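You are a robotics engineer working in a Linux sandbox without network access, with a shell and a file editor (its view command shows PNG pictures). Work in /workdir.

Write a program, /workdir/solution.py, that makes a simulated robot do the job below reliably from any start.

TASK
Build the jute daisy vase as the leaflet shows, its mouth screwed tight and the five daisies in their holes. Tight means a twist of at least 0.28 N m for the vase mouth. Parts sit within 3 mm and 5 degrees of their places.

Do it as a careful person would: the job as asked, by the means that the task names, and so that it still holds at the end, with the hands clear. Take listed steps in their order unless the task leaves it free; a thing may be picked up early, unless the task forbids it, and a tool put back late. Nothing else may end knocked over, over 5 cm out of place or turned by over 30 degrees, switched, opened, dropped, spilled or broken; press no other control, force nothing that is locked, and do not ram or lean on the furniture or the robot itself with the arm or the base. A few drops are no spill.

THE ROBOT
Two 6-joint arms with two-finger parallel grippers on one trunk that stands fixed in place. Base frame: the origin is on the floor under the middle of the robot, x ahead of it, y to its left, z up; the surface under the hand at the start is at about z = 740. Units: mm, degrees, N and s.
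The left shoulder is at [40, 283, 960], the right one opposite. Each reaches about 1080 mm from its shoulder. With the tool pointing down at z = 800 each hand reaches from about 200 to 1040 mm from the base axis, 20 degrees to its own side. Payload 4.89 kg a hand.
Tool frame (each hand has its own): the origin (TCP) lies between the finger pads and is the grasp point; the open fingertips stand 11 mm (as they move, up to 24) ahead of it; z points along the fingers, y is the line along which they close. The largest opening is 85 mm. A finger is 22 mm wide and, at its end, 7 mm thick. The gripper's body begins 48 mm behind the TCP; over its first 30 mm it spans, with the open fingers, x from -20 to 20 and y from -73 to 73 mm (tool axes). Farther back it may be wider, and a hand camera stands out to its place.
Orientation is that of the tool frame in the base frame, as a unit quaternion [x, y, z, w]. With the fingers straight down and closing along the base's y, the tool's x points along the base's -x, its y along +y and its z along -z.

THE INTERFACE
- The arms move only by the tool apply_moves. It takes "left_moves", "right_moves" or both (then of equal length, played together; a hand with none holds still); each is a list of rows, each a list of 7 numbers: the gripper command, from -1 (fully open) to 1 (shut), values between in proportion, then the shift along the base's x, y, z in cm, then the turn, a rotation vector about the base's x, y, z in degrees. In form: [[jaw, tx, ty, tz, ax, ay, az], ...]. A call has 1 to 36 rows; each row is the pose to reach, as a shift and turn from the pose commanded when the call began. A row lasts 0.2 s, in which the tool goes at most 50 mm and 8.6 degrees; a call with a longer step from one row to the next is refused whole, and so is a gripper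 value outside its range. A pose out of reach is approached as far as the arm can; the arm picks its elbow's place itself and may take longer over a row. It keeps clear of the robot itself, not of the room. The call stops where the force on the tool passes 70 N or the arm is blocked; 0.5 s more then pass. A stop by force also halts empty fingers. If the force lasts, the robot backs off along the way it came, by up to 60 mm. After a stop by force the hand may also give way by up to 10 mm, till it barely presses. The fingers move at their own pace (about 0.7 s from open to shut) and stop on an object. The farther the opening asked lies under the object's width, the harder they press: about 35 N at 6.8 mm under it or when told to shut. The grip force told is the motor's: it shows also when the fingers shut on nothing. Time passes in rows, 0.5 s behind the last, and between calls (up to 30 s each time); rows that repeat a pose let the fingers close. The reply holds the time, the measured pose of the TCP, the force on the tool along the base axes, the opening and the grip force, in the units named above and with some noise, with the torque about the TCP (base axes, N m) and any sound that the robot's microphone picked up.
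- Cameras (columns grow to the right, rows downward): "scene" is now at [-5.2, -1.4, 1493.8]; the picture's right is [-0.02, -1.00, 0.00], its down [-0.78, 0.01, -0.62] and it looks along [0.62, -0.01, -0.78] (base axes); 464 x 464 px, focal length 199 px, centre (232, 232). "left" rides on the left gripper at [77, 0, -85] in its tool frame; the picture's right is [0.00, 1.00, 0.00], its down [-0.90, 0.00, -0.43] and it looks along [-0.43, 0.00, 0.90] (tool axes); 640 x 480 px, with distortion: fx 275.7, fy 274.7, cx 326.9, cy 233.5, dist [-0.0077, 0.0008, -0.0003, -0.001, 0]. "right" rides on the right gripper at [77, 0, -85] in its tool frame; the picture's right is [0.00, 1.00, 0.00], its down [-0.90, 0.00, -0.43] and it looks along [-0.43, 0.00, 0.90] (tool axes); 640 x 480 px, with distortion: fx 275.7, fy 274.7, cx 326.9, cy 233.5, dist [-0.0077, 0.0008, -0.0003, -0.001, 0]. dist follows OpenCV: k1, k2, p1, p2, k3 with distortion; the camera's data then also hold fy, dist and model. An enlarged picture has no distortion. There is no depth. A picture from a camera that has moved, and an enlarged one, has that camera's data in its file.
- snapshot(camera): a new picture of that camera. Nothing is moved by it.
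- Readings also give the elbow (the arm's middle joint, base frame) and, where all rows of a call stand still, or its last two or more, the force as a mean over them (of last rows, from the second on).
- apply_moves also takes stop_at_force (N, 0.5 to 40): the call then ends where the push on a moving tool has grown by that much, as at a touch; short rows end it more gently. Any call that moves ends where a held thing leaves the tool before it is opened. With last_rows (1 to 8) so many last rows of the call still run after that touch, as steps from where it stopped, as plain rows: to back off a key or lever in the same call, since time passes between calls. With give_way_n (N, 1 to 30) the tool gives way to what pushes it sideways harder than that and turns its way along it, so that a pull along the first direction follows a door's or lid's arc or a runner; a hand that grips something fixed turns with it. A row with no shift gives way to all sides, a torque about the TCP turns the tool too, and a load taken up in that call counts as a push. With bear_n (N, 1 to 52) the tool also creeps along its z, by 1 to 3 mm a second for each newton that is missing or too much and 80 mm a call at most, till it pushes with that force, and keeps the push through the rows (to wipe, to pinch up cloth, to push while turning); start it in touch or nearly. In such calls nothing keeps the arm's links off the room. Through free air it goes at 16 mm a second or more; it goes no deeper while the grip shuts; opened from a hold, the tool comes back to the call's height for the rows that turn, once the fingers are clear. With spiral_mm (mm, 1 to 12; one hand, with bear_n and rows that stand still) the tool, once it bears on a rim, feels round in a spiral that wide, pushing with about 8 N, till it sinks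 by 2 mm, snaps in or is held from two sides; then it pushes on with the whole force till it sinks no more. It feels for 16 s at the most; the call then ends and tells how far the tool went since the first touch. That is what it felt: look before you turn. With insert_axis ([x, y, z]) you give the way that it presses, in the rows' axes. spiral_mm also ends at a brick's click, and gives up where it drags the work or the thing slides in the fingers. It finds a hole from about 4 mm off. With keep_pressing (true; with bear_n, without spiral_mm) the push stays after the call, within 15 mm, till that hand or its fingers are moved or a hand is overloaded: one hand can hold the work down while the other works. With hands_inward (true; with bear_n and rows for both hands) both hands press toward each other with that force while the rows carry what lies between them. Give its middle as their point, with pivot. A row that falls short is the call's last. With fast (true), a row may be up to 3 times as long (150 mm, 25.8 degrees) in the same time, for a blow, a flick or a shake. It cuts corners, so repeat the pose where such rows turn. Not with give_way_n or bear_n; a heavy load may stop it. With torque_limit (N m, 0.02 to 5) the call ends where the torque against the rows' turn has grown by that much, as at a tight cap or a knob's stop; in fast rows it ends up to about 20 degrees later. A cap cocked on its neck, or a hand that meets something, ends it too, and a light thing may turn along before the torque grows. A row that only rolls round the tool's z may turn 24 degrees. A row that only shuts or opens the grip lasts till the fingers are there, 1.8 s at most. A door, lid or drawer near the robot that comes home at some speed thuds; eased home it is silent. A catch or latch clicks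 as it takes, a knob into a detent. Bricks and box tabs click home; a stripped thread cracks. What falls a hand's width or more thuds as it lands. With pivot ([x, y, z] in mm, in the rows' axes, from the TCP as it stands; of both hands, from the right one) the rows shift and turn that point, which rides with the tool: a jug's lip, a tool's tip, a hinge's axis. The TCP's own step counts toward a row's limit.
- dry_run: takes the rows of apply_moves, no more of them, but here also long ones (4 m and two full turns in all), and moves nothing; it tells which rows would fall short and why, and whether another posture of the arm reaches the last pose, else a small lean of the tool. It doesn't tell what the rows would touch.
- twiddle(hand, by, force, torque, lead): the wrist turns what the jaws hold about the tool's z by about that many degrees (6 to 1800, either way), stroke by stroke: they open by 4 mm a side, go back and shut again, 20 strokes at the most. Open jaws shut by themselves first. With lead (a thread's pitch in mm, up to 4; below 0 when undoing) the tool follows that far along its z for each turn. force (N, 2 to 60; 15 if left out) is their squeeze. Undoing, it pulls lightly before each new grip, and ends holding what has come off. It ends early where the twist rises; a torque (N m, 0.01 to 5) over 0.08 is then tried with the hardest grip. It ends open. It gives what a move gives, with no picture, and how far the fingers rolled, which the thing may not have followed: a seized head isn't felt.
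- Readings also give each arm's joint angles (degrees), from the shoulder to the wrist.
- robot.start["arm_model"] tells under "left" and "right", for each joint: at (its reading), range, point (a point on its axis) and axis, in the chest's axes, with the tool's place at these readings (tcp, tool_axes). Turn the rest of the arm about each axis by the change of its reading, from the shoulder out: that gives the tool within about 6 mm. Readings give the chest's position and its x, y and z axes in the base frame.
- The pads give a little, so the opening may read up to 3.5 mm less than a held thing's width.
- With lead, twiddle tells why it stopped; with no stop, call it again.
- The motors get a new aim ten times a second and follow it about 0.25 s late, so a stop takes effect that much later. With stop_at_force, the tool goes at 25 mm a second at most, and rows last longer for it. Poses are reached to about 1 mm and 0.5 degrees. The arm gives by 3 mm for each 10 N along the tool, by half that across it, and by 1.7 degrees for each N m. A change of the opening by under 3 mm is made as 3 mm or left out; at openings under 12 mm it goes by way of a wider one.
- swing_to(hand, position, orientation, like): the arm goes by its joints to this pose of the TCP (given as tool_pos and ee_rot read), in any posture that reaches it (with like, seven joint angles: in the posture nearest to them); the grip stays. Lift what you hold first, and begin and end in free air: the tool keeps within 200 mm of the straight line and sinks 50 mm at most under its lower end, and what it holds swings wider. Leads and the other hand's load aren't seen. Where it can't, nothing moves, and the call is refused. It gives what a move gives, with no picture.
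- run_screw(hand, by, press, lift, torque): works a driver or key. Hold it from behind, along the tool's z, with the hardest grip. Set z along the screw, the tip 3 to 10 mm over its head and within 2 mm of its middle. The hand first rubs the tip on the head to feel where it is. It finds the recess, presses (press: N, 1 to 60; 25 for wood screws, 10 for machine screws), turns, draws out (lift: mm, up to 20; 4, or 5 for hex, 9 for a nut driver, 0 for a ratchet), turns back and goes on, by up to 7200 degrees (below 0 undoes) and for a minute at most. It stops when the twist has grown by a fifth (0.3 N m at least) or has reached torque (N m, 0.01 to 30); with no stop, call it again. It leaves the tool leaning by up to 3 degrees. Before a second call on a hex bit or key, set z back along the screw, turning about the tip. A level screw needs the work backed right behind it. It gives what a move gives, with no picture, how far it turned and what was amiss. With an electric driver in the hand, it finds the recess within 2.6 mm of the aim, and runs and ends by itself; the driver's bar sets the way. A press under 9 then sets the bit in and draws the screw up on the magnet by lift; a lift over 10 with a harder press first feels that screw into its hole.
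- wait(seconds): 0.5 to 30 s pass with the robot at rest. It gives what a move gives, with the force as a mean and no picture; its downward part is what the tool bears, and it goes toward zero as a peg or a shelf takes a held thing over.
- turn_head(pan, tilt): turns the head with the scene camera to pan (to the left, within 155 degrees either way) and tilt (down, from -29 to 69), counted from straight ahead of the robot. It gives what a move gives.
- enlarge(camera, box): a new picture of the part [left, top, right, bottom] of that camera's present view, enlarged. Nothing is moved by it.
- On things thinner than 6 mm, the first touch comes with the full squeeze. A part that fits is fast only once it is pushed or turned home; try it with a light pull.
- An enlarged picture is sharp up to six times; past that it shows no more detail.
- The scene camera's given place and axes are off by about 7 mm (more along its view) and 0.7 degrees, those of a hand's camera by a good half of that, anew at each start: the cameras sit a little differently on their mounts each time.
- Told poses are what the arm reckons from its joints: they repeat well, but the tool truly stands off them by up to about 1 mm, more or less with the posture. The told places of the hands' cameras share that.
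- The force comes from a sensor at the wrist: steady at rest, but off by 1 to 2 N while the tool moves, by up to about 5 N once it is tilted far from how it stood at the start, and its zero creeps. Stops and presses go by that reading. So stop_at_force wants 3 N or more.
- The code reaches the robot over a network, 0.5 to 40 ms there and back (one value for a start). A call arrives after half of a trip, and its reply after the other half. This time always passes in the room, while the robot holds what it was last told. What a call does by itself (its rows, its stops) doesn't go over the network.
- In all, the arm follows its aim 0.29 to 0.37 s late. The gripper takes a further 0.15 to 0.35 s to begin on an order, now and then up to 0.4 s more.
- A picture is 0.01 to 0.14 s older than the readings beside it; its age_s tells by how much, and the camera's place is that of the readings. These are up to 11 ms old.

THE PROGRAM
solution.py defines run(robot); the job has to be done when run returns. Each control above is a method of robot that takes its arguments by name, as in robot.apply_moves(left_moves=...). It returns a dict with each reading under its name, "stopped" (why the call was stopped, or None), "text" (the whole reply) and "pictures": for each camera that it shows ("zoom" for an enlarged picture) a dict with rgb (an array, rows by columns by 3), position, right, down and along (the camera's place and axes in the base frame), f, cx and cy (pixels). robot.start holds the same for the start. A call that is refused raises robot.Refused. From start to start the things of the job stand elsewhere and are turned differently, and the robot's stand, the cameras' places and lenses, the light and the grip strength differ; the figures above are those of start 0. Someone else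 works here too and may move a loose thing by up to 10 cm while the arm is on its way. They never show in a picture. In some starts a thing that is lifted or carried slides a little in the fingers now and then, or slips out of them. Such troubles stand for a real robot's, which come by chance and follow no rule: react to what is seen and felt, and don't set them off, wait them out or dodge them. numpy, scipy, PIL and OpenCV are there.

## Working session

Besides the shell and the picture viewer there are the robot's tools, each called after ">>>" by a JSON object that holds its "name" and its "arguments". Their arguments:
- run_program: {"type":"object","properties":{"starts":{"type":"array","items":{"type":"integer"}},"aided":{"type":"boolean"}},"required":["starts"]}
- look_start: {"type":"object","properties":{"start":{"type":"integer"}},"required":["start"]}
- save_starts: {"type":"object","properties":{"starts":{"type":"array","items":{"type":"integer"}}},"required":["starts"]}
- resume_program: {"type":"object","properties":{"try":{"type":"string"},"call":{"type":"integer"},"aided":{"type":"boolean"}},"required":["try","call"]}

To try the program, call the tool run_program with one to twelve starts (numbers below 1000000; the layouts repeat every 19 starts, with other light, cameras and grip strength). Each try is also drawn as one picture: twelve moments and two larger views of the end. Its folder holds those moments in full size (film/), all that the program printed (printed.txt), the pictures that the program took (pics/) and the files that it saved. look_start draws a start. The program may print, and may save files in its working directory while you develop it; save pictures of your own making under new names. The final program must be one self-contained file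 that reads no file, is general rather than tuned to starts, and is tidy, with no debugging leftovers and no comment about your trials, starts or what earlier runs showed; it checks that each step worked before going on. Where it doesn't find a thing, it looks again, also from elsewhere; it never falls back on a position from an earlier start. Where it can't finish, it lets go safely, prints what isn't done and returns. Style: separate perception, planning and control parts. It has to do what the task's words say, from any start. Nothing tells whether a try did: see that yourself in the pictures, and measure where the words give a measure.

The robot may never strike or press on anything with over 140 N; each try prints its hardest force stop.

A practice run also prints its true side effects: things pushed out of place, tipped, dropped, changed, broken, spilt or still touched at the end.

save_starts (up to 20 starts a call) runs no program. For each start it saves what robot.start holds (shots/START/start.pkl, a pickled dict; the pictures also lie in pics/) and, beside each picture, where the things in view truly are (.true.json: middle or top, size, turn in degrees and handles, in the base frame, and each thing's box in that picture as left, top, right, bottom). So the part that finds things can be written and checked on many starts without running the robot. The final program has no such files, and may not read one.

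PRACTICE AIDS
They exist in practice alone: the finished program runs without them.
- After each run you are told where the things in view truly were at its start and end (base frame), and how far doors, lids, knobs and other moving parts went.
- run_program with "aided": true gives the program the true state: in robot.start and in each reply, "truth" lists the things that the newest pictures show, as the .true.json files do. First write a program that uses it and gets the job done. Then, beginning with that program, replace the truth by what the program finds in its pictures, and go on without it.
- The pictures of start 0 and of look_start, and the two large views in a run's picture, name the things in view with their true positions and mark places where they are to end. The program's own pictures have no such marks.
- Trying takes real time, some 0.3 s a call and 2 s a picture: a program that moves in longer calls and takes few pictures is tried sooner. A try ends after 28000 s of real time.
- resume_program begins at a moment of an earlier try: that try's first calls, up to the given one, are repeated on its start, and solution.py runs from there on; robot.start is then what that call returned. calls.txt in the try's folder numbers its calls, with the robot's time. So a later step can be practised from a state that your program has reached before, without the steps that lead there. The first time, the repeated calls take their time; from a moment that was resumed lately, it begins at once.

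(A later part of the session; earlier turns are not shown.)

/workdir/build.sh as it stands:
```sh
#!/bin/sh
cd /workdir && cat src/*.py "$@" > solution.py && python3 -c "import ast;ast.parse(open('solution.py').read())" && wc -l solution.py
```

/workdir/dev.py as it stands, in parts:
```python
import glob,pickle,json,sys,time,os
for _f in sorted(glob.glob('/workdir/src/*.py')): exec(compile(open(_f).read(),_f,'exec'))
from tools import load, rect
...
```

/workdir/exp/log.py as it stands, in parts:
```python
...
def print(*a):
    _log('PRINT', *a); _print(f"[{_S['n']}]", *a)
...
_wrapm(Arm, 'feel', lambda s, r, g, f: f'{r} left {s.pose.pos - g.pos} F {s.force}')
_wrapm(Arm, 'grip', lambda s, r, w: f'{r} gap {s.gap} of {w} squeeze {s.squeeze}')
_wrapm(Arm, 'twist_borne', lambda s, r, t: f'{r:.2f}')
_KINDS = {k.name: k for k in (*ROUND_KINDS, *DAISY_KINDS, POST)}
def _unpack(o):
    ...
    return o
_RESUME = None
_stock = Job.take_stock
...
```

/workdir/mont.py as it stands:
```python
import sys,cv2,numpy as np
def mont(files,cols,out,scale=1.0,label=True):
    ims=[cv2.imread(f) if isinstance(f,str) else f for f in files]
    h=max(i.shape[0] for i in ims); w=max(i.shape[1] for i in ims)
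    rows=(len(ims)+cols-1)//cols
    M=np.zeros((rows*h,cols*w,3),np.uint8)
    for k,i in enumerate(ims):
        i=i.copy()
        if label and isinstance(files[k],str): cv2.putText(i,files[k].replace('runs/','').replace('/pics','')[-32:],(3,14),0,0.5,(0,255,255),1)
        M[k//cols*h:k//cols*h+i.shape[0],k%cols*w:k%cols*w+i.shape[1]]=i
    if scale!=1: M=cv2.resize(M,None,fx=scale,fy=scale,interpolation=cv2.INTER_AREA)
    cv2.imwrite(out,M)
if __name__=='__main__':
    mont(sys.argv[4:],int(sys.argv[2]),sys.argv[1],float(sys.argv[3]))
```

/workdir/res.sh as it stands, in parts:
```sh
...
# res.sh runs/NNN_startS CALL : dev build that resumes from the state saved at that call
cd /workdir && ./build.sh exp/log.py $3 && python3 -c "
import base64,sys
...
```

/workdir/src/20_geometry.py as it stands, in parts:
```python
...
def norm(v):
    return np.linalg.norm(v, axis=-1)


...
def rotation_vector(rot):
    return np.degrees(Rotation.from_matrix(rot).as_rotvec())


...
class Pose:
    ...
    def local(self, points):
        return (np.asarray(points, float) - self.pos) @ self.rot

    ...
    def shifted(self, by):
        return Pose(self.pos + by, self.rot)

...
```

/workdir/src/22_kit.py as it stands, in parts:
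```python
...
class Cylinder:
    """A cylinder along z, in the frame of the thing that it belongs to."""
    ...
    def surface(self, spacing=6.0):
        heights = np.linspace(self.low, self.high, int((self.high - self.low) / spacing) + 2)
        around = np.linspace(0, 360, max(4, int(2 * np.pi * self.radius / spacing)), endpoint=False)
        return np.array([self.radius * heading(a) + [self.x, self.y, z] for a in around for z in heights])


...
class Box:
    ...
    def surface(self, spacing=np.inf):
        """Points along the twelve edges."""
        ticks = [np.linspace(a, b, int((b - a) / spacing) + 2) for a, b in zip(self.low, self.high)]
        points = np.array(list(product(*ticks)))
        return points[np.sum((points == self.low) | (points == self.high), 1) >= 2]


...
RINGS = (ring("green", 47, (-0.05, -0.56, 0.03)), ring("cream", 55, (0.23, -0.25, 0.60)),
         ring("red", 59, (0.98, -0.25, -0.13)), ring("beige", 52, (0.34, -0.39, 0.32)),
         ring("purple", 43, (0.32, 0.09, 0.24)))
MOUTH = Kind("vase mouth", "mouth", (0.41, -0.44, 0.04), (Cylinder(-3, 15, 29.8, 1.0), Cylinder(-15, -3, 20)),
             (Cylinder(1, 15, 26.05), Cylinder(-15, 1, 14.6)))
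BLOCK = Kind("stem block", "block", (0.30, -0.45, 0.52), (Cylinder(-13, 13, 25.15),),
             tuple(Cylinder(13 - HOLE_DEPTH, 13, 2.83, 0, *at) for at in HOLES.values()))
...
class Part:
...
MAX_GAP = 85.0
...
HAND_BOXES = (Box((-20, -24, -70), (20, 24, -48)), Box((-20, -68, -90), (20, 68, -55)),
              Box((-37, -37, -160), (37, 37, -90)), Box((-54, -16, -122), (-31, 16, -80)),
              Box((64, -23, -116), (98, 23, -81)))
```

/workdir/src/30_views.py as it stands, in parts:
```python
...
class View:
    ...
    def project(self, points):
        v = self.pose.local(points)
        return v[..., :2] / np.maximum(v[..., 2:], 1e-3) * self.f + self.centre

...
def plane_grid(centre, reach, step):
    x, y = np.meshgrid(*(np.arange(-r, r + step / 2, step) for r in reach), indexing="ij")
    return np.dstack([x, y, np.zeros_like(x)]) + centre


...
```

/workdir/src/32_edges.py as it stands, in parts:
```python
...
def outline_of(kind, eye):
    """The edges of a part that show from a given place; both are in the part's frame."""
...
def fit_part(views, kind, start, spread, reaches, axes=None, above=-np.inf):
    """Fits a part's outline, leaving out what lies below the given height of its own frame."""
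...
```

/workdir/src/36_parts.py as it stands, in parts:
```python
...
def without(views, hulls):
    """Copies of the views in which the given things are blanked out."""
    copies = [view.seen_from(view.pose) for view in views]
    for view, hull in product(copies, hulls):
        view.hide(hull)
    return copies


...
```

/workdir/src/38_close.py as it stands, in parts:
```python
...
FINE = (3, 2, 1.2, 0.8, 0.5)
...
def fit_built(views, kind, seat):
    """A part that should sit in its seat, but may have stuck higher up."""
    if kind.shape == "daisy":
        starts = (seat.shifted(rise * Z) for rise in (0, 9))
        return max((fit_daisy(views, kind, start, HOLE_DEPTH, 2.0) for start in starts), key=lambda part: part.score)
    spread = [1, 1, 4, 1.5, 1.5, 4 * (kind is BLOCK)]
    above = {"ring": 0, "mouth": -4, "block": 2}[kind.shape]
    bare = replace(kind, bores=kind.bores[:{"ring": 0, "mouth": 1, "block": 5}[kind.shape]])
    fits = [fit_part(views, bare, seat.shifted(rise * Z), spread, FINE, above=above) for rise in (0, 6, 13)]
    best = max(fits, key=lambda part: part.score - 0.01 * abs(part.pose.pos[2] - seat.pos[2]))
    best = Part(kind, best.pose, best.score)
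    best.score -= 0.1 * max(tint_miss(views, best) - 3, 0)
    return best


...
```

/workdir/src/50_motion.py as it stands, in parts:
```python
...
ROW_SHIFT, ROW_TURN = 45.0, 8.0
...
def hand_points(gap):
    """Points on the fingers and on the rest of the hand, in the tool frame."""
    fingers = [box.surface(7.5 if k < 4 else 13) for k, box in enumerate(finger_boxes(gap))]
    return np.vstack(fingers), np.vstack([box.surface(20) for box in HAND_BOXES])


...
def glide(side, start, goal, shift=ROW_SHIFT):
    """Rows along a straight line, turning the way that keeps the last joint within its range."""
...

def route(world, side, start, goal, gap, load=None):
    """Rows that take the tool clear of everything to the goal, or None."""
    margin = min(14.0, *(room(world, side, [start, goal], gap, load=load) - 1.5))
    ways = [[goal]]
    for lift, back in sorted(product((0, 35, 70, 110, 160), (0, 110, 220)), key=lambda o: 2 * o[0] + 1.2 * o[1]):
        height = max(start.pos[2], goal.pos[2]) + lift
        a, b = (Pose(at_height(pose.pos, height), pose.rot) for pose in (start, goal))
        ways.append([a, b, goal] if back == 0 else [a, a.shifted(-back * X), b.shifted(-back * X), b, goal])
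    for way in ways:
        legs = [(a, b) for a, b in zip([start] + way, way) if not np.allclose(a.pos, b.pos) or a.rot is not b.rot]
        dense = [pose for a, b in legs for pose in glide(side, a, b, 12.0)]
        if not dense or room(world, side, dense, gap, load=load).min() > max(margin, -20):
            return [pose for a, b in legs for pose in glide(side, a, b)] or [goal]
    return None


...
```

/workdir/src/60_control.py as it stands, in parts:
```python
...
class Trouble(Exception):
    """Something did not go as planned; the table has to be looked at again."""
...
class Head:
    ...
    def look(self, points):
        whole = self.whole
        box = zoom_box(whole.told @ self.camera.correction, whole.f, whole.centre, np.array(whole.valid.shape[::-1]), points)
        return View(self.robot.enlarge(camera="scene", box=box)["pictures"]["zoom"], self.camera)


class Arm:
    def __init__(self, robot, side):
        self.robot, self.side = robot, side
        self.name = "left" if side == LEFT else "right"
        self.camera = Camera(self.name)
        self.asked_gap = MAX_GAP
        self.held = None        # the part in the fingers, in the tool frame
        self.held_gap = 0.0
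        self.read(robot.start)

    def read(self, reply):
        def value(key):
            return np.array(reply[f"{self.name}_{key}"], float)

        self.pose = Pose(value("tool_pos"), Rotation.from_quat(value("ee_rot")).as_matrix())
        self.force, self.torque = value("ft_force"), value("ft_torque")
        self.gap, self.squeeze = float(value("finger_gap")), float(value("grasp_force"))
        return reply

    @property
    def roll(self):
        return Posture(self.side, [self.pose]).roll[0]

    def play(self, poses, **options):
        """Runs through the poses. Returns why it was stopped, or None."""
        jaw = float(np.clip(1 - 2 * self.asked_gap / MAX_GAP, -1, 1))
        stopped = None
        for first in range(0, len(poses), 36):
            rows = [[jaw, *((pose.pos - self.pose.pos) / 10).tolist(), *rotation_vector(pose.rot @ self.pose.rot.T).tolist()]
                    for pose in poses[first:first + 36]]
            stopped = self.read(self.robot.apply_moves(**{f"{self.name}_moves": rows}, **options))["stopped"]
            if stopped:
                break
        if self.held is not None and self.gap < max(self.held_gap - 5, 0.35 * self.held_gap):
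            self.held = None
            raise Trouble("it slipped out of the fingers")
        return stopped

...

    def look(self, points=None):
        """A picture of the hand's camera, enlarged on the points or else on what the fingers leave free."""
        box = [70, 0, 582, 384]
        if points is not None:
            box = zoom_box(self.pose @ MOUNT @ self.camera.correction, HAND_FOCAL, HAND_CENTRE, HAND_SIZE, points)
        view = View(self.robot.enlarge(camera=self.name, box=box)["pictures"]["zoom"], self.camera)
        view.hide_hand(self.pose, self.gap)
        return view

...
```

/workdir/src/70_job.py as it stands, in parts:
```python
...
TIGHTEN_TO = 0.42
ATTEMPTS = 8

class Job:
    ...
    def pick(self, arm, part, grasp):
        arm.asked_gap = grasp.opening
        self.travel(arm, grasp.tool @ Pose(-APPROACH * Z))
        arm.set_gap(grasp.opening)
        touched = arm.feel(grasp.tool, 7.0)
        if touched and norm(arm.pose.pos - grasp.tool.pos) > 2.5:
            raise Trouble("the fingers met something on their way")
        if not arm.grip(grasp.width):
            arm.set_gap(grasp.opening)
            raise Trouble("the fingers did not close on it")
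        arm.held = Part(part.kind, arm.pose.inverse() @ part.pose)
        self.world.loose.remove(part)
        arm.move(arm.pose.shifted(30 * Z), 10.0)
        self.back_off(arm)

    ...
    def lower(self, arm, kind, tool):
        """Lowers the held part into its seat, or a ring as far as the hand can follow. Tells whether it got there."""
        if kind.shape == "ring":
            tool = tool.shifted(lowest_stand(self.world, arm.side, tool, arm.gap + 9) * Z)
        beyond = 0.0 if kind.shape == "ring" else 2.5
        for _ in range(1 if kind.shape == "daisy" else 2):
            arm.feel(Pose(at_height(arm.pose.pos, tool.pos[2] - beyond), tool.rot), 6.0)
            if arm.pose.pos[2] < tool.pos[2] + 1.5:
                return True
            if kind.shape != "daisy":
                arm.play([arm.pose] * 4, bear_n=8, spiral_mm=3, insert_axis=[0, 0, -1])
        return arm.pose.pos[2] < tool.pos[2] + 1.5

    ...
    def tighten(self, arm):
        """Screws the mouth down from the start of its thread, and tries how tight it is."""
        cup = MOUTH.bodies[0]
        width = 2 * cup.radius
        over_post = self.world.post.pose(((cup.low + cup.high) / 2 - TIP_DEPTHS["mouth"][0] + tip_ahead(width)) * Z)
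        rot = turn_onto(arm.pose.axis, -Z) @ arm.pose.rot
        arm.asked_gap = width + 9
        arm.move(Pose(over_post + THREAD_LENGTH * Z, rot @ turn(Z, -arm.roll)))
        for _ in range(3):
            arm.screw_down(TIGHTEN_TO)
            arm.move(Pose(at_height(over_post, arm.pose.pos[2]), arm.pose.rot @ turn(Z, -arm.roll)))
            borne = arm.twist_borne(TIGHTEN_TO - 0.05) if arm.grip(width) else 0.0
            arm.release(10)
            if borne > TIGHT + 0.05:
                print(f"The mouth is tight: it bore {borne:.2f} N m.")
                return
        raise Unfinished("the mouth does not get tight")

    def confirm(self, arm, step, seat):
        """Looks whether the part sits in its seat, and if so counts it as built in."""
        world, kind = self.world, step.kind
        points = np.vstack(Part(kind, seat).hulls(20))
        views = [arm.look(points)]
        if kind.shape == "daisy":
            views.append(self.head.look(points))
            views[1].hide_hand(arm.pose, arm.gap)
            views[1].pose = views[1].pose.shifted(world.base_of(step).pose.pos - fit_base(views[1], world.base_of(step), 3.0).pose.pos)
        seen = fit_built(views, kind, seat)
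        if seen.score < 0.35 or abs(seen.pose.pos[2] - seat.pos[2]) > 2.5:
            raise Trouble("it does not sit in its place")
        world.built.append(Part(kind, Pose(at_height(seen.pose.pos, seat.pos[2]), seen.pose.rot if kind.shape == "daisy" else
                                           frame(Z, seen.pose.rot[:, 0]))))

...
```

View /workdir/m1.png

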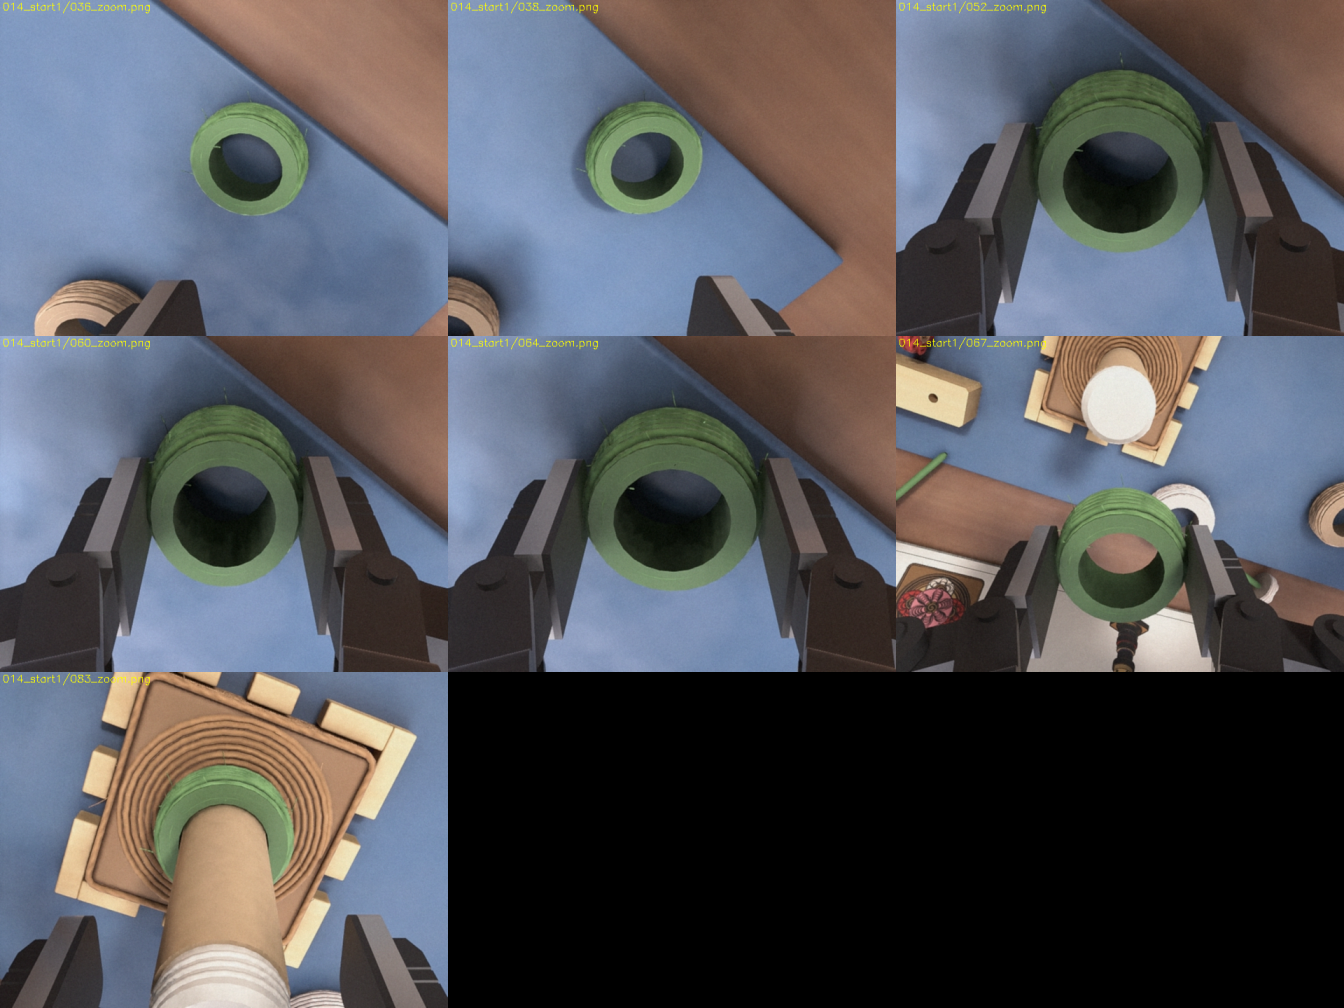

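```bash
cd /workdir
python3 - <<'E'
p='src/60_control.py'; s=open(p).read()
a=s.index('    def play(self, poses'); b=s.index('    def look(self, points=None)')
s=s[:a]+'''    def send(self, poses, **options):
        jaw = float(np.clip(1 - 2 * self.asked_gap / MAX_GAP, -1, 1))
        rows = [[jaw, *((pose.pos - self.pose.pos) / 10).tolist(), *rotation_vector(pose.rot @ self.pose.rot.T).tolist()]
                for pose in poses]
        return self.read(self.robot.apply_moves(**{f"{self.name}_moves": rows}, **options))["stopped"]

    def play(self, poses, **options):
        """Runs through the poses. Returns why it was stopped, or None."""
        alarms = 0
        while poses:
            stopped = self.send(poses[:36], **options)
            alarm = bool(stopped) and "left the tool" in stopped and alarms < 4
            if alarm and self.held is not None:
                self.send([self.pose] * 3)
            if self.held is not None and not self.grips():
                self.held = None
                raise Trouble("it slipped out of the fingers")
            if stopped and not alarm:
                return stopped
            alarms += alarm
            poses = rest_of(self.side, poses, self.pose) if alarm else poses[36:]
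        return None

    def move(self, goal, shift=ROW_SHIFT):
        rows = glide(self.side, self.pose, goal, shift)
        return self.play(rows + rows[-1:])

    def feel(self, goal, force):
        """Goes slowly to the goal, and stops at a touch. Tells whether there was one."""
        return self.play(glide(self.side, self.pose, goal, 5.0), stop_at_force=force) is not None

    def set_gap(self, gap):
        self.asked_gap = min(gap, MAX_GAP)
        for _ in range(4):
            before = self.gap
            self.send([self.pose] * 2)
            if abs(self.gap - self.asked_gap) < 1 or abs(self.gap - before) < 0.5:
                return

    def grips(self):
        return self.squeeze > 0.7 and self.gap > self.asked_gap + (0.3 if self.asked_gap else 0.8)

    def grip(self, width, under):
        """Shuts the fingers to so much under a width. Tells whether a thing of about that width is between them."""
        self.set_gap(max(width - under, 0))
        if self.squeeze < 1.8:
            self.set_gap(max(width - under - 3, 0))
        return self.grips() and width - 7 < self.gap < width + 4

    def release(self, spare):
        self.held = None
        self.set_gap(max(self.gap + spare, 13))

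'''+s[b:]
s=s.replace("        self.held_gap = 0.0\n","")
open(p,'w').write(s)

p='src/50_motion.py'; s=open(p).read()
s=s.replace('''    return np.vstack(fingers), np.vstack([box.surface(20) for box in HAND_BOXES])''','''    palm = plane_grid(HAND_BOXES[0].high[2] * Z, (10, 10), 10).reshape(-1, 3)
    return np.vstack(fingers), np.vstack([palm, *(box.surface(20) for box in HAND_BOXES)])''')
s=s.replace('''def route(world''','''def rest_of(side, poses, now):
    """The rows that are left of a way on which the tool has halted."""
    nearest = np.argmin([norm(pose.pos - now.pos) + 5 * norm(rotation_vector(pose.rot @ now.rot.T)) for pose in poses])
    return glide(side, now, poses[nearest], 20.0) + poses[nearest + 1:]


def route(world''')
open(p,'w').write(s)

p='src/22_kit.py'; s=open(p).read()
s=s.replace('''    @property
    def top(self):''','''    @property
    def pinch(self):
        """How far under its width the fingers are to shut. A ring gives, and has to stay round."""
        return 4.3 if self.shape == "ring" else 10.0

    @property
    def top(self):''')
open(p,'w').write(s)

p='src/70_job.py'; s=open(p).read()
s=s.replace("arm.grip(grasp.width)","arm.grip(grasp.width, part.kind.pinch)").replace("arm.grip(width)","arm.grip(width, MOUTH.pinch)")
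s=s.replace('''        seen = fit_built(views, kind, seat)
        if seen.score < 0.35 or abs(seen.pose.pos[2] - seat.pos[2]) > 2.5:''','''        if kind.shape == "ring":
            views = without(views, [seat(Cylinder(kind.top + 3, world.post.pose.pos[2] - seat.pos[2], 15).surface())])
        seen = fit_built(views, kind, seat)
        if seen.score < 0.35 or abs(seen.pose.pos[2] - seat.pos[2]) > (5 if kind.shape == "ring" else 2.5):''')
open(p,'w').write(s)
p='exp/log.py'; s=open(p).read()
s=s.replace("lambda s, r, w: f'{r} gap","lambda s, r, w, u: f'{r} gap")
open(p,'w').write(s)
E
cat > d.py <<'E'
# dev helpers: load the dev build without running
import pickle,sys,glob,os,subprocess
src=''.join(open(f).read() for f in sorted(glob.glob('/workdir/src/*.py')))
exec(compile(src,'all','exec'))
_l=open('/workdir/exp/log.py').read()
exec(_l[_l.index('_KINDS ='):_l.index('_RESUME = None')])
np.set_printoptions(precision=2, suppress=True, linewidth=200)
def load(f):
    a,r,t=pickle.load(open(f,'rb')); return _unpack(a),_unpack(r),t
def draw(view,parts,cols=((255,0,255),(0,255,255),(0,0,255),(0,255,0))):
    im=np.ascontiguousarray((view.rgb*(0.55+0.45*view.valid[...,None]))[...,::-1].astype(np.uint8))
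    for p,c in zip(parts,list(cols)*9):
        e=outline_of(p.kind,p.pose.local(view.pose.pos))
        for q in view.project(p.pose(e[:,:3])): cv2.circle(im,tuple(int(v*16) for v in np.clip(q,-9e3,9e3)),16,c,-1,cv2.LINE_AA,4)
    return im
from mont import mont
E
cat > t_b.py <<'E'
from d import *
(views,kind,seat),r,t=load('runs/014_start1/d067_fit_built4.pkl')
v=without(views,[seat(Cylinder(kind.top+3,875-seat.pos[2],15).surface())])
for sp in (1,0.5,0.3):
  for rise in (0,6,13):
    f=fit_part(v,replace(kind,bores=()),seat.shifted(rise*Z),[sp,sp,4,1,1,0],FINE,above=0); print(sp,rise,f.pose.pos-seat.pos,f.score)
f=fit_built(v,kind,seat); print(f.pose.pos-seat.pos,f.score)
mont([draw(v[0],[f,Part(kind,seat)])],1,'m1.png',1.5)
E
python3 t_b.py
```

```text
1 0 [-1.8  -0.66  5.31] 0.872471099077615
1 6 [-1.09 -0.54  4.98] 0.8592949713751274
1 13 [ 0.28  0.45 13.67] 0.5125903226430583
0.5 0 [-0.33  0.05 -1.37] 0.857712665920694
0.5 6 [-0.54 -0.55  3.37] 0.8735967080453136
0.5 13 [ 0.14  0.42 13.85] 0.5526441496779215
0.3 0 [-0.21  0.05 -1.52] 0.8197848939121701
0.3 6 [-0.16 -0.48  2.1 ] 0.8409090909090909
0.3 13 [ 0.05  0.36 14.03] 0.5053770304143048
[-0.9  -0.53  4.58] 0.9047535103202161
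```

View /workdir/m1.png

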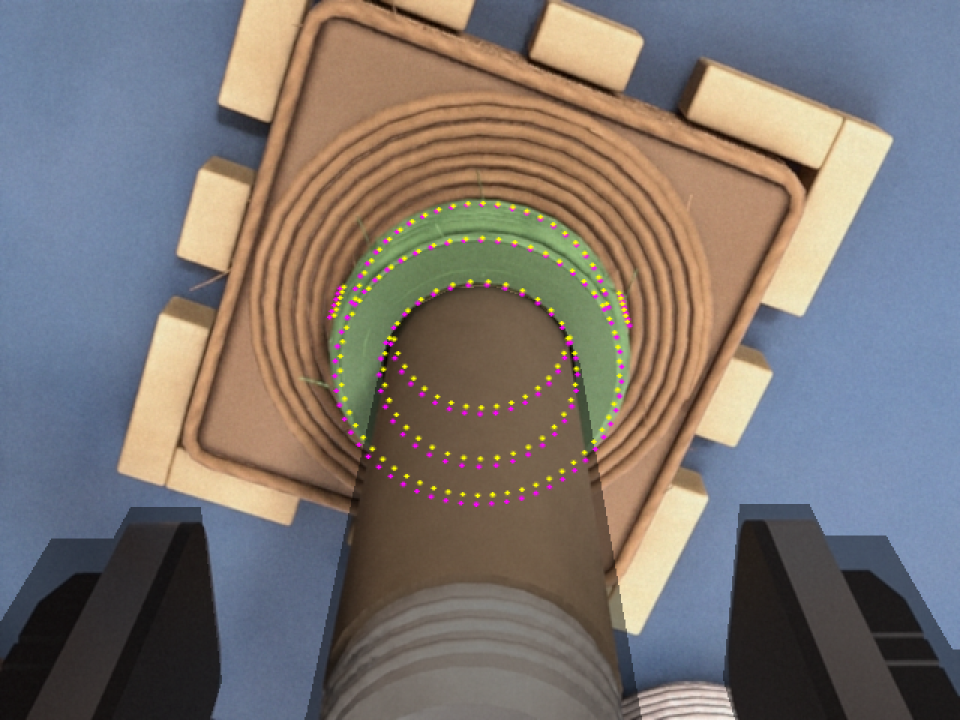

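```bash
cd /workdir && python3 - <<'E'
p='src/38_close.py'; s=open(p).read()
s=s.replace('''    spread = [1, 1, 4, 1.5, 1.5, 4 * (kind is BLOCK)]
''','''    spread = [0.3, 0.3, 4, 0.5, 0.5, 0] if kind.shape == "ring" else [1, 1, 4, 1.5, 1.5, 4 * (kind is BLOCK)]
''')
s=s.replace('''    bare = replace(kind, bores=kind.bores[:{"ring": 0, "mouth": 1, "block": 5}[kind.shape]])
''','''    bare = replace(kind, bores=kind.bores[:1]) if kind is MOUTH else kind
''')
open(p,'w').write(s)
p='src/70_job.py'; s=open(p).read()
s=s.replace("seat(Cylinder(kind.top + 3, world.post.pose.pos[2] - seat.pos[2], 15).surface())","seat(Cylinder(kind.top + 9, world.post.pose.pos[2] - seat.pos[2], 14.5).surface())")
s=s.replace("(5 if kind.shape","(6 if kind.shape")
s=s.replace("ATTEMPTS = 8","ATTEMPTS = 3")
open(p,'w').write(s)
E
sed -i 's/kind.top+3,875-seat.pos\[2\],15/kind.top+9,875-seat.pos[2],14.5/' t_b.py; python3 t_b.py | tail -1; ./build.sh exp/log.py
```

```text
[ 0.04 -0.54  1.19] 0.9310344827586207
1857 solution.py
```

>>> {"name": "run_program", "arguments": {"starts": [0,1,14], "aided": true}}

```text
start 0: the program ran to its end; ended at 664 s after 311 calls; force stops 0; side effects: none; picture: runs/015_start0/film.png
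truly, at the start (base frame, mm): green wound ring middle [570.0, 66.0, 758.0], turned -9.0 degrees; cream wound ring middle [702.0, 185.0, 758.0], turned 89.0 degrees; red wound ring middle [595.0, 287.0, 758.0], turned -134.0 degrees; beige wound ring middle [769.0, 263.0, 758.0], turned -133.0 degrees; purple wound ring middle [750.0, 343.0, 758.0], turned -89.0 degrees; five-hole stem block middle [570.0, -192.0, 762.0], turned -164.0 degrees; short twine daisy middle [743.0, -329.0, 749.0], turned 133.0 degrees; short twine daisy middle [771.0, 28.0, 764.0], turned -154.0 degrees; middling twine daisy middle [764.0, -63.0, 788.0], turned -104.0 degrees; middling twine daisy middle [697.0, -205.0, 758.0], turned 3.0 degrees; tall twine daisy middle [729.0, -146.0, 803.0], turned -90.0 degrees; vase mouth middle [579.0, -42.0, 764.0], turned 10.0 degrees; vase foot middle [675.0, 55.0, 812.0], turned -90.0 degrees; project board middle [675.0, 55.0, 756.0], turned -90.0 degrees; light switch rocker middle [1085.0, -470.0, 1193.0], turned to 7.0 degrees (shut -7.0, open 7.0)
truly, at the end (base frame, mm): green wound ring middle [675.0, 55.0, 774.0], turned -24.0 degrees; cream wound ring middle [675.0, 54.0, 793.0], turned 72.0 degrees; red wound ring middle [675.0, 54.0, 812.0], turned -161.0 degrees; beige wound ring middle [675.0, 55.0, 831.0], turned -154.0 degrees; purple wound ring middle [675.0, 55.0, 850.0], turned -118.0 degrees; five-hole stem block middle [675.0, 55.0, 889.0], turned 180.0 degrees; short twine daisy middle [494.0, 52.0, 749.0], turned 145.0 degrees; short twine daisy middle [504.0, 46.0, 755.0], turned 60.0 degrees; middling twine daisy middle [764.0, -63.0, 788.0], turned -104.0 degrees; middling twine daisy middle [697.0, -204.0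, 758.0], turned 3.0 degrees; tall twine daisy middle [728.0, -145.0, 802.0], turned -89.0 degrees; vase mouth middle [675.0, 55.0, 875.0], turned -51.0 degrees
truly, parts that move: light switch rocker turns from -7 (shut) to 7 (open) degrees: 7 at the start, 7 to 7 on the way, 7 at the end
[183] The mouth is tight: it bore 0.59 N m.
[217] short red daisy: it can't be made out in the fingers; looking again.
[253] short red daisy: it can't be made out in the fingers; looking again.
[305] short red daisy: it can't be made out in the fingers; looking again.
[310] Not done: the short red daisy could not be built in.

start 1: the program ran to its end; ended at 636 s after 298 calls; force stops 0; side effects: none; picture: runs/015_start1/film.png
truly, at the start (base frame, mm): green wound ring middle [641.0, 265.0, 758.0], turned 101.0 degrees; cream wound ring middle [813.0, 134.0, 758.0], turned -165.0 degrees; red wound ring middle [783.0, 366.0, 758.0], turned -129.0 degrees; beige wound ring middle [765.0, 255.0, 758.0], turned -90.0 degrees; purple wound ring middle [742.0, 448.0, 749.0], turned -175.0 degrees; five-hole stem block middle [667.0, -188.0, 762.0], turned -23.0 degrees; short twine daisy middle [636.0, 28.0, 764.0], turned -21.0 degrees; short twine daisy middle [743.0, -91.0, 764.0], turned 175.0 degrees; middling twine daisy middle [843.0, 201.0, 753.0], turned 161.0 degrees; middling twine daisy middle [791.0, -330.0, 749.0], turned 178.0 degrees; tall twine daisy middle [868.0, -72.0, 757.0], turned -132.0 degrees; vase mouth middle [675.0, -60.0, 764.0], turned -90.0 degrees; vase foot middle [725.0, 55.0, 812.0], turned -90.0 degrees; project board middle [725.0, 55.0, 756.0], turned -90.0 degrees
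truly, at the end (base frame, mm): green wound ring middle [726.0, 55.0, 774.0], turned 77.0 degrees; cream wound ring middle [725.0, 55.0, 793.0], turned -156.0 degrees; red wound ring middle [725.0, 56.0, 812.0], turned -149.0 degrees; beige wound ring middle [725.0, 56.0, 831.0], turned -114.0 degrees; purple wound ring middle [725.0, 55.0, 850.0], turned 152.0 degrees; five-hole stem block middle [725.0, 55.0, 889.0], turned 0.0 degrees; short twine daisy middle [558.0, 57.0, 749.0], turned 117.0 degrees; short twine daisy middle [743.0, -91.0, 764.0], turned 175.0 degrees; middling twine daisy middle [844.0, 200.0, 753.0], turned 161.0 degrees; middling twine daisy middle [791.0, -330.0, 749.0], turned 178.0 degrees; tall twine daisy middle [868.0, -72.0, 757.0], turned -132.0 degrees; vase mouth middle [725.0, 55.0, 875.0], turned -136.0 degrees
[129] vase mouth: the fingers met something on their way; looking again.
[192] The mouth is tight: it bore 0.37 N m.
[226] short red daisy: it can't be made out in the fingers; looking again.
[262] short red daisy: it can't be made out in the fingers; looking again.
[296] short red daisy: it slipped out of the fingers; looking again.
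[297] Not done: the short red daisy could not be built in.

start 14: the program ran to its end; ended at 463 s after 231 calls; force stops 0; side effects: vs daisy1 is still touched; picture: runs/015_start14/film.png
truly, at the start (base frame, mm): green wound ring middle [681.0, 135.0, 758.0], turned -155.0 degrees; cream wound ring middle [819.0, 86.0, 758.0], turned -101.0 degrees; red wound ring middle [694.0, 255.0, 758.0], turned 145.0 degrees; beige wound ring middle [825.0, -16.0, 758.0], turned 8.0 degrees; purple wound ring middle [801.0, 258.0, 758.0], turned -23.0 degrees; five-hole stem block middle [629.0, -146.0, 762.0], turned -115.0 degrees; short twine daisy middle [725.0, -350.0, 763.0], turned -147.0 degrees; short twine daisy middle [779.0, -149.0, 780.0], turned -90.0 degrees; middling twine daisy middle [723.0, -140.0, 758.0], turned -39.0 degrees; middling twine daisy middle [830.0, -379.0, 753.0], turned -13.0 degrees; tall twine daisy middle [779.0, -245.0, 803.0], turned -90.0 degrees; vase mouth middle [635.0, -34.0, 764.0], turned -84.0 degrees; vase foot middle [725.0, -45.0, 812.0], turned -90.0 degrees
truly, at the end (base frame, mm): green wound ring middle [726.0, -45.0, 774.0], turned -174.0 degrees; cream wound ring middle [725.0, -45.0, 793.0], turned -115.0 degrees; red wound ring middle [725.0, -45.0, 812.0], turned 121.0 degrees; beige wound ring middle [725.0, -45.0, 831.0], turned 3.0 degrees; purple wound ring middle [726.0, -45.0, 850.0], turned -43.0 degrees; five-hole stem block middle [725.0, -45.0, 889.0], turned -90.0 degrees; short twine daisy middle [724.0, -350.0, 764.0], turned -147.0 degrees; short twine daisy middle [726.0, -64.0, 950.0], turned -40.0 degrees; middling twine daisy middle [721.0, -139.0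, 758.0], turned -39.0 degrees; middling twine daisy middle [833.0, -379.0, 752.0], turned -13.0 degrees; tall twine daisy middle [779.0, -245.0, 803.0], turned -90.0 degrees; vase mouth middle [725.0, -45.0, 875.0], turned -129.0 degrees; vase foot middle [725.0, -45.0, 812.0], turned -91.0 degrees; project board middle [725.0, -45.0, 756.0], turned -90.0 degrees; vase leaflet middle [998.0, -80.0, 873.0], turned -95.0 degrees
[32] green ring: the fingers did not close on it; looking again.
[196] The mouth is tight: it bore 0.42 N m.
[230] short red daisy: it can't be made out in the fingers; looking again.
[231] 
    if self.measure(arm, base) < 5:
       ~~~~~~~~~~~~^^^^^^^^^^^
  File "solution.py", line 1627, in measure
    raise Trouble("it can't be made out in the fingers")
<run_path>.Trouble: it can't be made out in the fingers

During handling of the above exception, another exception occurred:

Traceback (most recent call last):
  File "solution.py", line 1856, in run
    try: _run(r)
         ~~~~^^^
  File "solution.py", line 1755, in run
    job.build()
    ~~~~~~~~~^^
  File "solution.py", line 1744, in build
    self.let_go()
    ~~~~~~~~~~~^^
  File "solution.py", line 1734, in let_go
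    self.put_down(arm)
    ~~~~~~~~~~~~~^^^^^
  File "solution.py", line 1598, in put_down
    self.travel(arm, tool.shifted(25 * Z))
    ~~~~~~~~~~~^^^^^^^^^^^^^^^^^^^^^^^^^^^
  File "solution.py", line 1453, in travel
    raise Trouble("there is no free way")
<run_path>.Trouble: there is no free way
```

```bash
cd /workdir; cat > lg.sh <<'E'
#!/bin/sh
# lg.sh run from to : compact log
awk -v a=$2 -v b=$3 '/^\[/{n=substr($1,2)+0} n>=a&&n<=b' runs/$1/log.txt | sed -e 's/ *([0-9.]*s)$//' -e 's/  */ /g' -e 's/stopped in row \([0-9]*\) (\(left\|right\) hand): the /r\1 /' -e 's/; the commanded.*//' -e 's/force on the tool changed by as much as was asked/force/' -e 's/true tilt/tt/' -e 's/\[ /[/g' -e 's/ \]/]/g' | cut -c1-${4:-210}
E
chmod +x lg.sh; ./lg.sh 015_start0 23 256
```

```text
[26 56] refit green ring at [570.42 66.7 758.65] tilt 0.2 score 0.82 err [0.42 0.7 0.65] tt 0 yaw -9.0 moved 0.4
[26 56] plan_move green ring side -1 builds True slant 0 lean 0 w 47.0 cost 0.8
[29 62] feel False left [0.14 -0.17 0.01] F [0.2 -0.3 -0.1]
[31 64] grip True gap 43.7 of 47.0 squeeze 3.2
[34 69] fit_base right post shift [-0.75 -0.3 0.] score 0.74
[34 69] fit_held green ring at [716.34 70.69 899.38] tilt 1.1 score 0.77 err [0.34 0.69 0.38] tt 0 yaw -19.0 slid [0.61 -0.22 -0.23] turned [0.35 1.25 -0.]
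[36 71] feel False left [0.29 0.58 -0.23] F [0. 0.2 -0.4]
[37 75] feel False left [-0.2 -0.2 0.17] F [-0.2 0.6 -0.3]
[40 78] fit_built green ring at [675. 55.82 777.91] tilt 0.3 score 0.80 err [0. -0.18 3.91] tt 0 yaw -21.0 off [-0.34 0.18 3.91]
[40 78] STEP cream ring
[40 78] plan_move cream ring side 1 builds True slant 0 lean 2 w 55.0 cost 0.7
[45 89] refit cream ring at [702.45 185.1 758.23] tilt 0.4 score 0.83 err [0.45 0.1 0.23] tt 0 yaw 89.0 moved 1.5
[45 89] plan_move cream ring side 1 builds True slant 0 lean 0 w 55.0 cost 0.9
[48 95] feel False left [0.25 -0.15 0.08] F [0.1 -0.3 0.]
[49 96] grip True gap 51.1 of 55.0 squeeze 2.7
[52 101] fit_base left post shift [-0.14 -0.14 0.] score 0.71
[52 101] fit_held cream ring at [716.01 32.1 898.23] tilt 0.2 score 0.80 err [1.01 0.1 -0.77] tt 0 yaw 79.0 slid [0.14 0.54 0.5] turned [0.4 -0.12 0.]
[54 104] feel False left [-0.14 0.66 -0.36] F [0. -0.2 0.1]
[55 108] feel False left [0.5 -0.7 -0.26] F [0.3 -0.4 -0.7]
[58 110] fit_built cream ring at [674.93 55.8 795.2] tilt 0.3 score 0.90 err [-0.07 0.8 2.2] tt 0 yaw 77.0 off [-0.27 0.29 2.2]
[58 110] STEP red ring
[58 110] plan_move red ring side 1 builds True slant 0 lean 1 w 59.0 cost 0.9
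[62 115] refit red ring at [595.66 287.4 757.99] tilt 0.6 score 0.87 err [0.66 0.4 -0.01] tt 0 yaw -134.0 moved 0.7
[62 115] plan_move red ring side 1 builds True slant 0 lean 1 w 59.0 cost 0.9
[65 120] feel False left [-0.14 -0.95 0.33] F [0.3 0.6 0.4]
[66 122] grip True gap 55.2 of 59.0 squeeze 3.8
[69 127] fit_base left post shift [0.25 0.4 0.] score 0.63
[69 127] fit_held red ring at [691.66 8.7 898.47] tilt 1.9 score 0.76 err [0.66 -0.3 -1.53] tt 1 yaw -154.0 slid [-0.45 -0.46 0.62] turned [-1.85 -0.24 0.01]
[71 130] feel False left [-0.66 -0.17 0.07] F [0.7 0.2 -0.5]
[72 131] stop: r5 force
[72 131] feel True left [0.5 0.3 64.27] F [0.2 -0.4 -0.7]
[73 156] >> the left tool went since the first touch: [0.0, 1.7, -1.9]
[74 157] feel False left [0.3 2.2 -3.83] F [-0.5 -3.6 -0.9]
[77 160] fit_built red ring at [675.64 55.91 811.74] tilt 0.2 score 0.98 err [0.64 -0.09 -0.26] tt 0 yaw -154.0 off [0.19 0.01 -0.26]
[77 160] STEP beige ring
[77 160] plan_move beige ring side 1 builds True slant 0 lean 1 w 52.0 cost 0.9
[81 167] refit beige ring at [769.71 262.85 757.59] tilt 0.6 score 0.90 err [0.71 -0.15 -0.41] tt 0 yaw -133.0 moved 0.6
[81 167] plan_move beige ring side 1 builds True slant 0 lean 1 w 52.0 cost 1.1
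[84 173] feel False left [0.01 -0.83 0.2] F [1. 0.8 0.]
[85 175] grip True gap 48.5 of 52.0 squeeze 3.2
[88 178] fit_base left post shift [0.84 -0.44 0.] score 0.81
[88 178] fit_held beige ring at [705.82 91.16 899.2] tilt 0.6 score 0.73 err [0.82 0.16 -0.8] tt 1 yaw -153.0 slid [-0.57 -0.47 0.1] turned [-0.54 -0.02 0.]
[90 181] feel False left [-0.16 -0.46 -0.] F [0.4 0.5 -0.9]
[91 183] stop: r5 force
[91 183] feel True left [0.2 -0.2 47.] F [-0.2 -0.5 -0.4]
[92 191] stop: stopped in row 4 (left hand): it sank and bears again, or is held from two sides
[92 191] >> the left tool went since the first touch: [-0.3, 0.9, -43.2]
[93 192] feel False left [0. -0.2 -1.1] F [0. -0.4 -1.]
[96 195] fit_built beige ring at [675.76 55.52 831.88] tilt 0.7 score 0.94 err [-0.24 -0.48 0.88] tt 0 yaw -146.0 off [-0.53 0.06 0.88]
[96 195] STEP purple ring
[96 195] plan_move purple ring side 1 builds True slant 0 lean 0 w 43.0 cost 0.9
[100 200] refit purple ring at [750.57 343.13 758.17] tilt 0.1 score 0.82 err [0.57 0.13 0.17] tt 0 yaw -89.0 moved 0.6
[100 200] plan_move purple ring side 1 builds True slant 0 lean 0 w 43.0 cost 0.9
[103 205] feel False left [0.08 -0.23 -0.06] F [0. -0.1 0.5]
[104 207] grip True gap 39.1 of 43.0 squeeze 4.6
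[107 212] fit_base left post shift [-0.78 0.56 0.] score 0.71
[107 212] fit_held purple ring at [715.99 41.46 897.58] tilt 1.7 score 0.83 err [1.99 0.46 -2.42] tt 0 yaw -108.0 slid [-0.92 0.13 2.39] turned [1.7 -0.52 -0.01]
[109 215] feel False left [0.85 -0.21 0.5] F [-0.1 -0.5 -0.5]
[110 216] stop: r6 force
[110 216] feel True left [0. -0.4 24.7] F [1.1 -0.3 -1.3]
[111 238] >> the left tool went since the first touch: [-1.4, -1.7, -1.6]
[112 239] feel False left [-0.1 0. -3.6] F [1.4 -0.3 -0.9]
[115 241] fit_built purple ring at [675. 55.26 850.09] tilt 0.6 score 0.84 err [1. 0.26 0.09] tt 0 yaw -109.0 off [-0.5 -0.76 0.09]
[115 241] STEP vase mouth
[115 241] plan_move vase mouth side 1 builds True slant 0 lean 4 w 59.6 cost 0.2
[119 251] refit vase mouth at [579.63 -41.77 763.5] tilt 0.3 score 0.92 err [0.63 0.23 -0.5] tt 0 yaw 10.0 moved 1.5
[119 251] plan_move vase mouth side 1 builds True slant 0 lean 0 w 59.6 cost 0.2
[122 258] feel False left [0.47 -0.35 0.16] F [0.9 -0.3 0.2]
[124 261] grip True gap 60.0 of 59.6 squeeze 33.0
[127 264] fit_base left post shift [-0.79 -0.88 0.] score 0.57
[127 264] fit_held vase mouth at [692.68 9.69 904.56] tilt 0.3 score 0.93 err [0.68 0.69 -0.44] tt 0 yaw 20.0 slid [0.12 0.66 0.14] turned [0.05 0.18 -0.]
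[129 267] feel False left [0.58 0.1 0.06] F [-0.2 -0.1 -0.5]
[130 268] feel False left [0.1 -0.7 1.86] F [-0.9 0.1 2.4]
[133 340] >> fingers rolled: 1050.0
[136 348] grip True gap 60.0 of 59.6 squeeze 32.0
[152 365] twist_borne 0.10
[154 381] stop: the twist at the wrist rose to the torque asked for
[154 381] >> fingers rolled: 19.0
[157 386] grip True gap 59.3 of 59.6 squeeze 29.2
[173 404] twist_borne 0.32
[175 419] stop: the twist at the wrist rose to the torque asked for
[175 419] >> fingers rolled: 12.0
[178 424] grip True gap 60.0 of 59.6 squeeze 30.2
[182 428] twist_borne 0.59
[183 429] PRINT The mouth is tight: it bore 0.59 N m.
[185 431] fit_built vase mouth at [675.49 54.94 874.22] tilt 0.3 score 0.88 err [0.49 -0.06 -0.78] tt 0 yaw -51.0 off [0.78 -0.2 -0.78]
[185 431] STEP stem block
[185 431] plan_move stem block side 1 builds True slant 0 lean 0 w 50.3 cost 0.3
[189 438] refit stem block at [570.54 -191.88 761.72] tilt 0.1 score 0.99 err [0.54 0.12 -0.28] tt 0 yaw -164.0 moved 1.2
[189 438] plan_move stem block side 1 builds True slant 0 lean 0 w 50.3 cost 0.3
[192 444] feel False left [-0.31 -0.43 0.83] F [0.4 -0.1 -0.4]
[194 446] grip True gap 49.9 of 50.3 squeeze 30.6
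[197 450] fit_base left vase mouth shift [-0.12 0.45 0.] score 0.94
[197 450] fit_held stem block at [699.65 2.05 917.85] tilt 0.1 score 0.99 err [0.65 0.05 -0.15] tt 0 yaw -180.0 slid [0.42 0.08 0.07] turned [-0.05 -0.01 -0.02]
[199 453] feel False left [0.2 -0.32 -0.05] F [0.1 -0.3 -0.3]
[200 455] feel False left [0.1 -0.1 1.15] F [0.7 -0.2 1.6]
[203 458] fit_built stem block at [675.65 54.75 887.97] tilt 0.1 score 0.99 err [0.65 -0.25 -1.03] tt 0 yaw 180.0 off [0.28 -0.64 -1.03]
[203 458] STEP short red daisy
[203 458] plan_move short red daisy side -1 builds True slant 60 lean 15 w 29.0 cost 1.2
[203 458] plan_move short red daisy side 1 builds True slant 80 lean 23 w 29.0 cost 6.6
[208 466] refit short red daisy at [766.42 -329.17 756.07] tilt 72.7 score 0.80 err [0.53 0.83 -0.09] tt 75 yaw 133.0 moved 2.2
[208 466] plan_move short red daisy side -1 builds True slant 60 lean 13 w 29.0 cost 0.9
[211 471] feel False left [0.31 -0.07 0.19] F [0.3 0.4 0.6]
[213 474] grip True gap 22.3 of 29.0 squeeze 14.7
[217 481] fit_base right stem block shift [-1.19 3.35 0.] score 0.86
[217 481] fit_base scene stem block shift [1.13 -3.32 0.] score 0.97
[217 481] fit_held short red daisy at [673.34 75.85 961.26] tilt 3.9 score 0.00 err [-1.22 4.07 -1.68] tt 0 yaw 108.0 slid [3.62 -0.32 -0.81] turned [-0.95 -3.14 1.67]
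[217 481] PRINT short red daisy: it can't be made out in the fingers; looking again.
[220 489] stop: r5 force
[220 489] feel True left [0.28 0.13 3.1] F [0.8 -0.1 0.7]
[222 492] STEP short red daisy
[239 520] find_parts 
 middling white daisy at [701.23 -237.67 763.31] tilt 80.0 score 0.75 err [1.15 0.67 -0.76] tt 80 yaw 3.0
 middling white daisy at [765.74 -61.59 754.11] tilt 179.6 score 0.64 err [1.56 1.58 1.11] tt 180 yaw -104.0
 short red daisy at [761.48 50.42 764.4] tilt 90.4 score 0.63 err [1.24 0.97 0.55] tt 90 yaw -154.0
 tall pink daisy at [726.94 -142.25 847.82] tilt 3.0 score 0.62 err [1.27 1.87 -1.11] tt 4 yaw -89.0
[239 520] plan_move short red daisy side 1 builds True slant 80 lean 22 w 29.0 cost 6.4
[243 529] refit short red daisy at [761.46 49.45 763.32] tilt 89.5 score 0.72 err [1. -0.11 -0.88] tt 90 yaw -154.0 moved 1.5
[243 529] plan_move short red daisy side 1 builds True slant 80 lean 22 w 29.0 cost 7.2
[246 536] feel False left [0.72 -0.24 -0.66] F [-0.3 -0.3 -0.4]
[248 539] grip True gap 22.3 of 29.0 squeeze 14.8
[253 548] fit_base left stem block shift [1.22 -1.32 0.] score 0.10
[253 548] fit_base scene stem block shift [0.94 -3.26 0.] score 0.77
[253 548] fit_held short red daisy at [674.81 38.66 962.3] tilt 5.5 score 0.00 err [1.68 1.78 -1.59] tt 0 yaw 129.0 slid [1.38 -0.86 0.51] turned [0.08 -5.79 -0.17]
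[253 548] PRINT short red daisy: it can't be made out in the fingers; looking again.
[256 556] stop: r5 force
[256 556] feel True left [0.06 -0.13 13.11] F [0.7 0.2 -0.4]
```

```bash
cd /workdir && cat > t_h.py <<'E'
from d import *
ims=[]
for f in sys.argv[1:]:
    (views,held,tool),r,t=load(f)
    for v in views: ims.append(draw(v,[Part(held.kind,tool@held.pose),r]))
mont(ims,2,'m1.png',0.9)
E
python3 t_h.py runs/015_start0/d217_fit_held* runs/015_start0/d253_fit_held* runs/015_start14/d230_fit_held*
```

```text
(no output)
```

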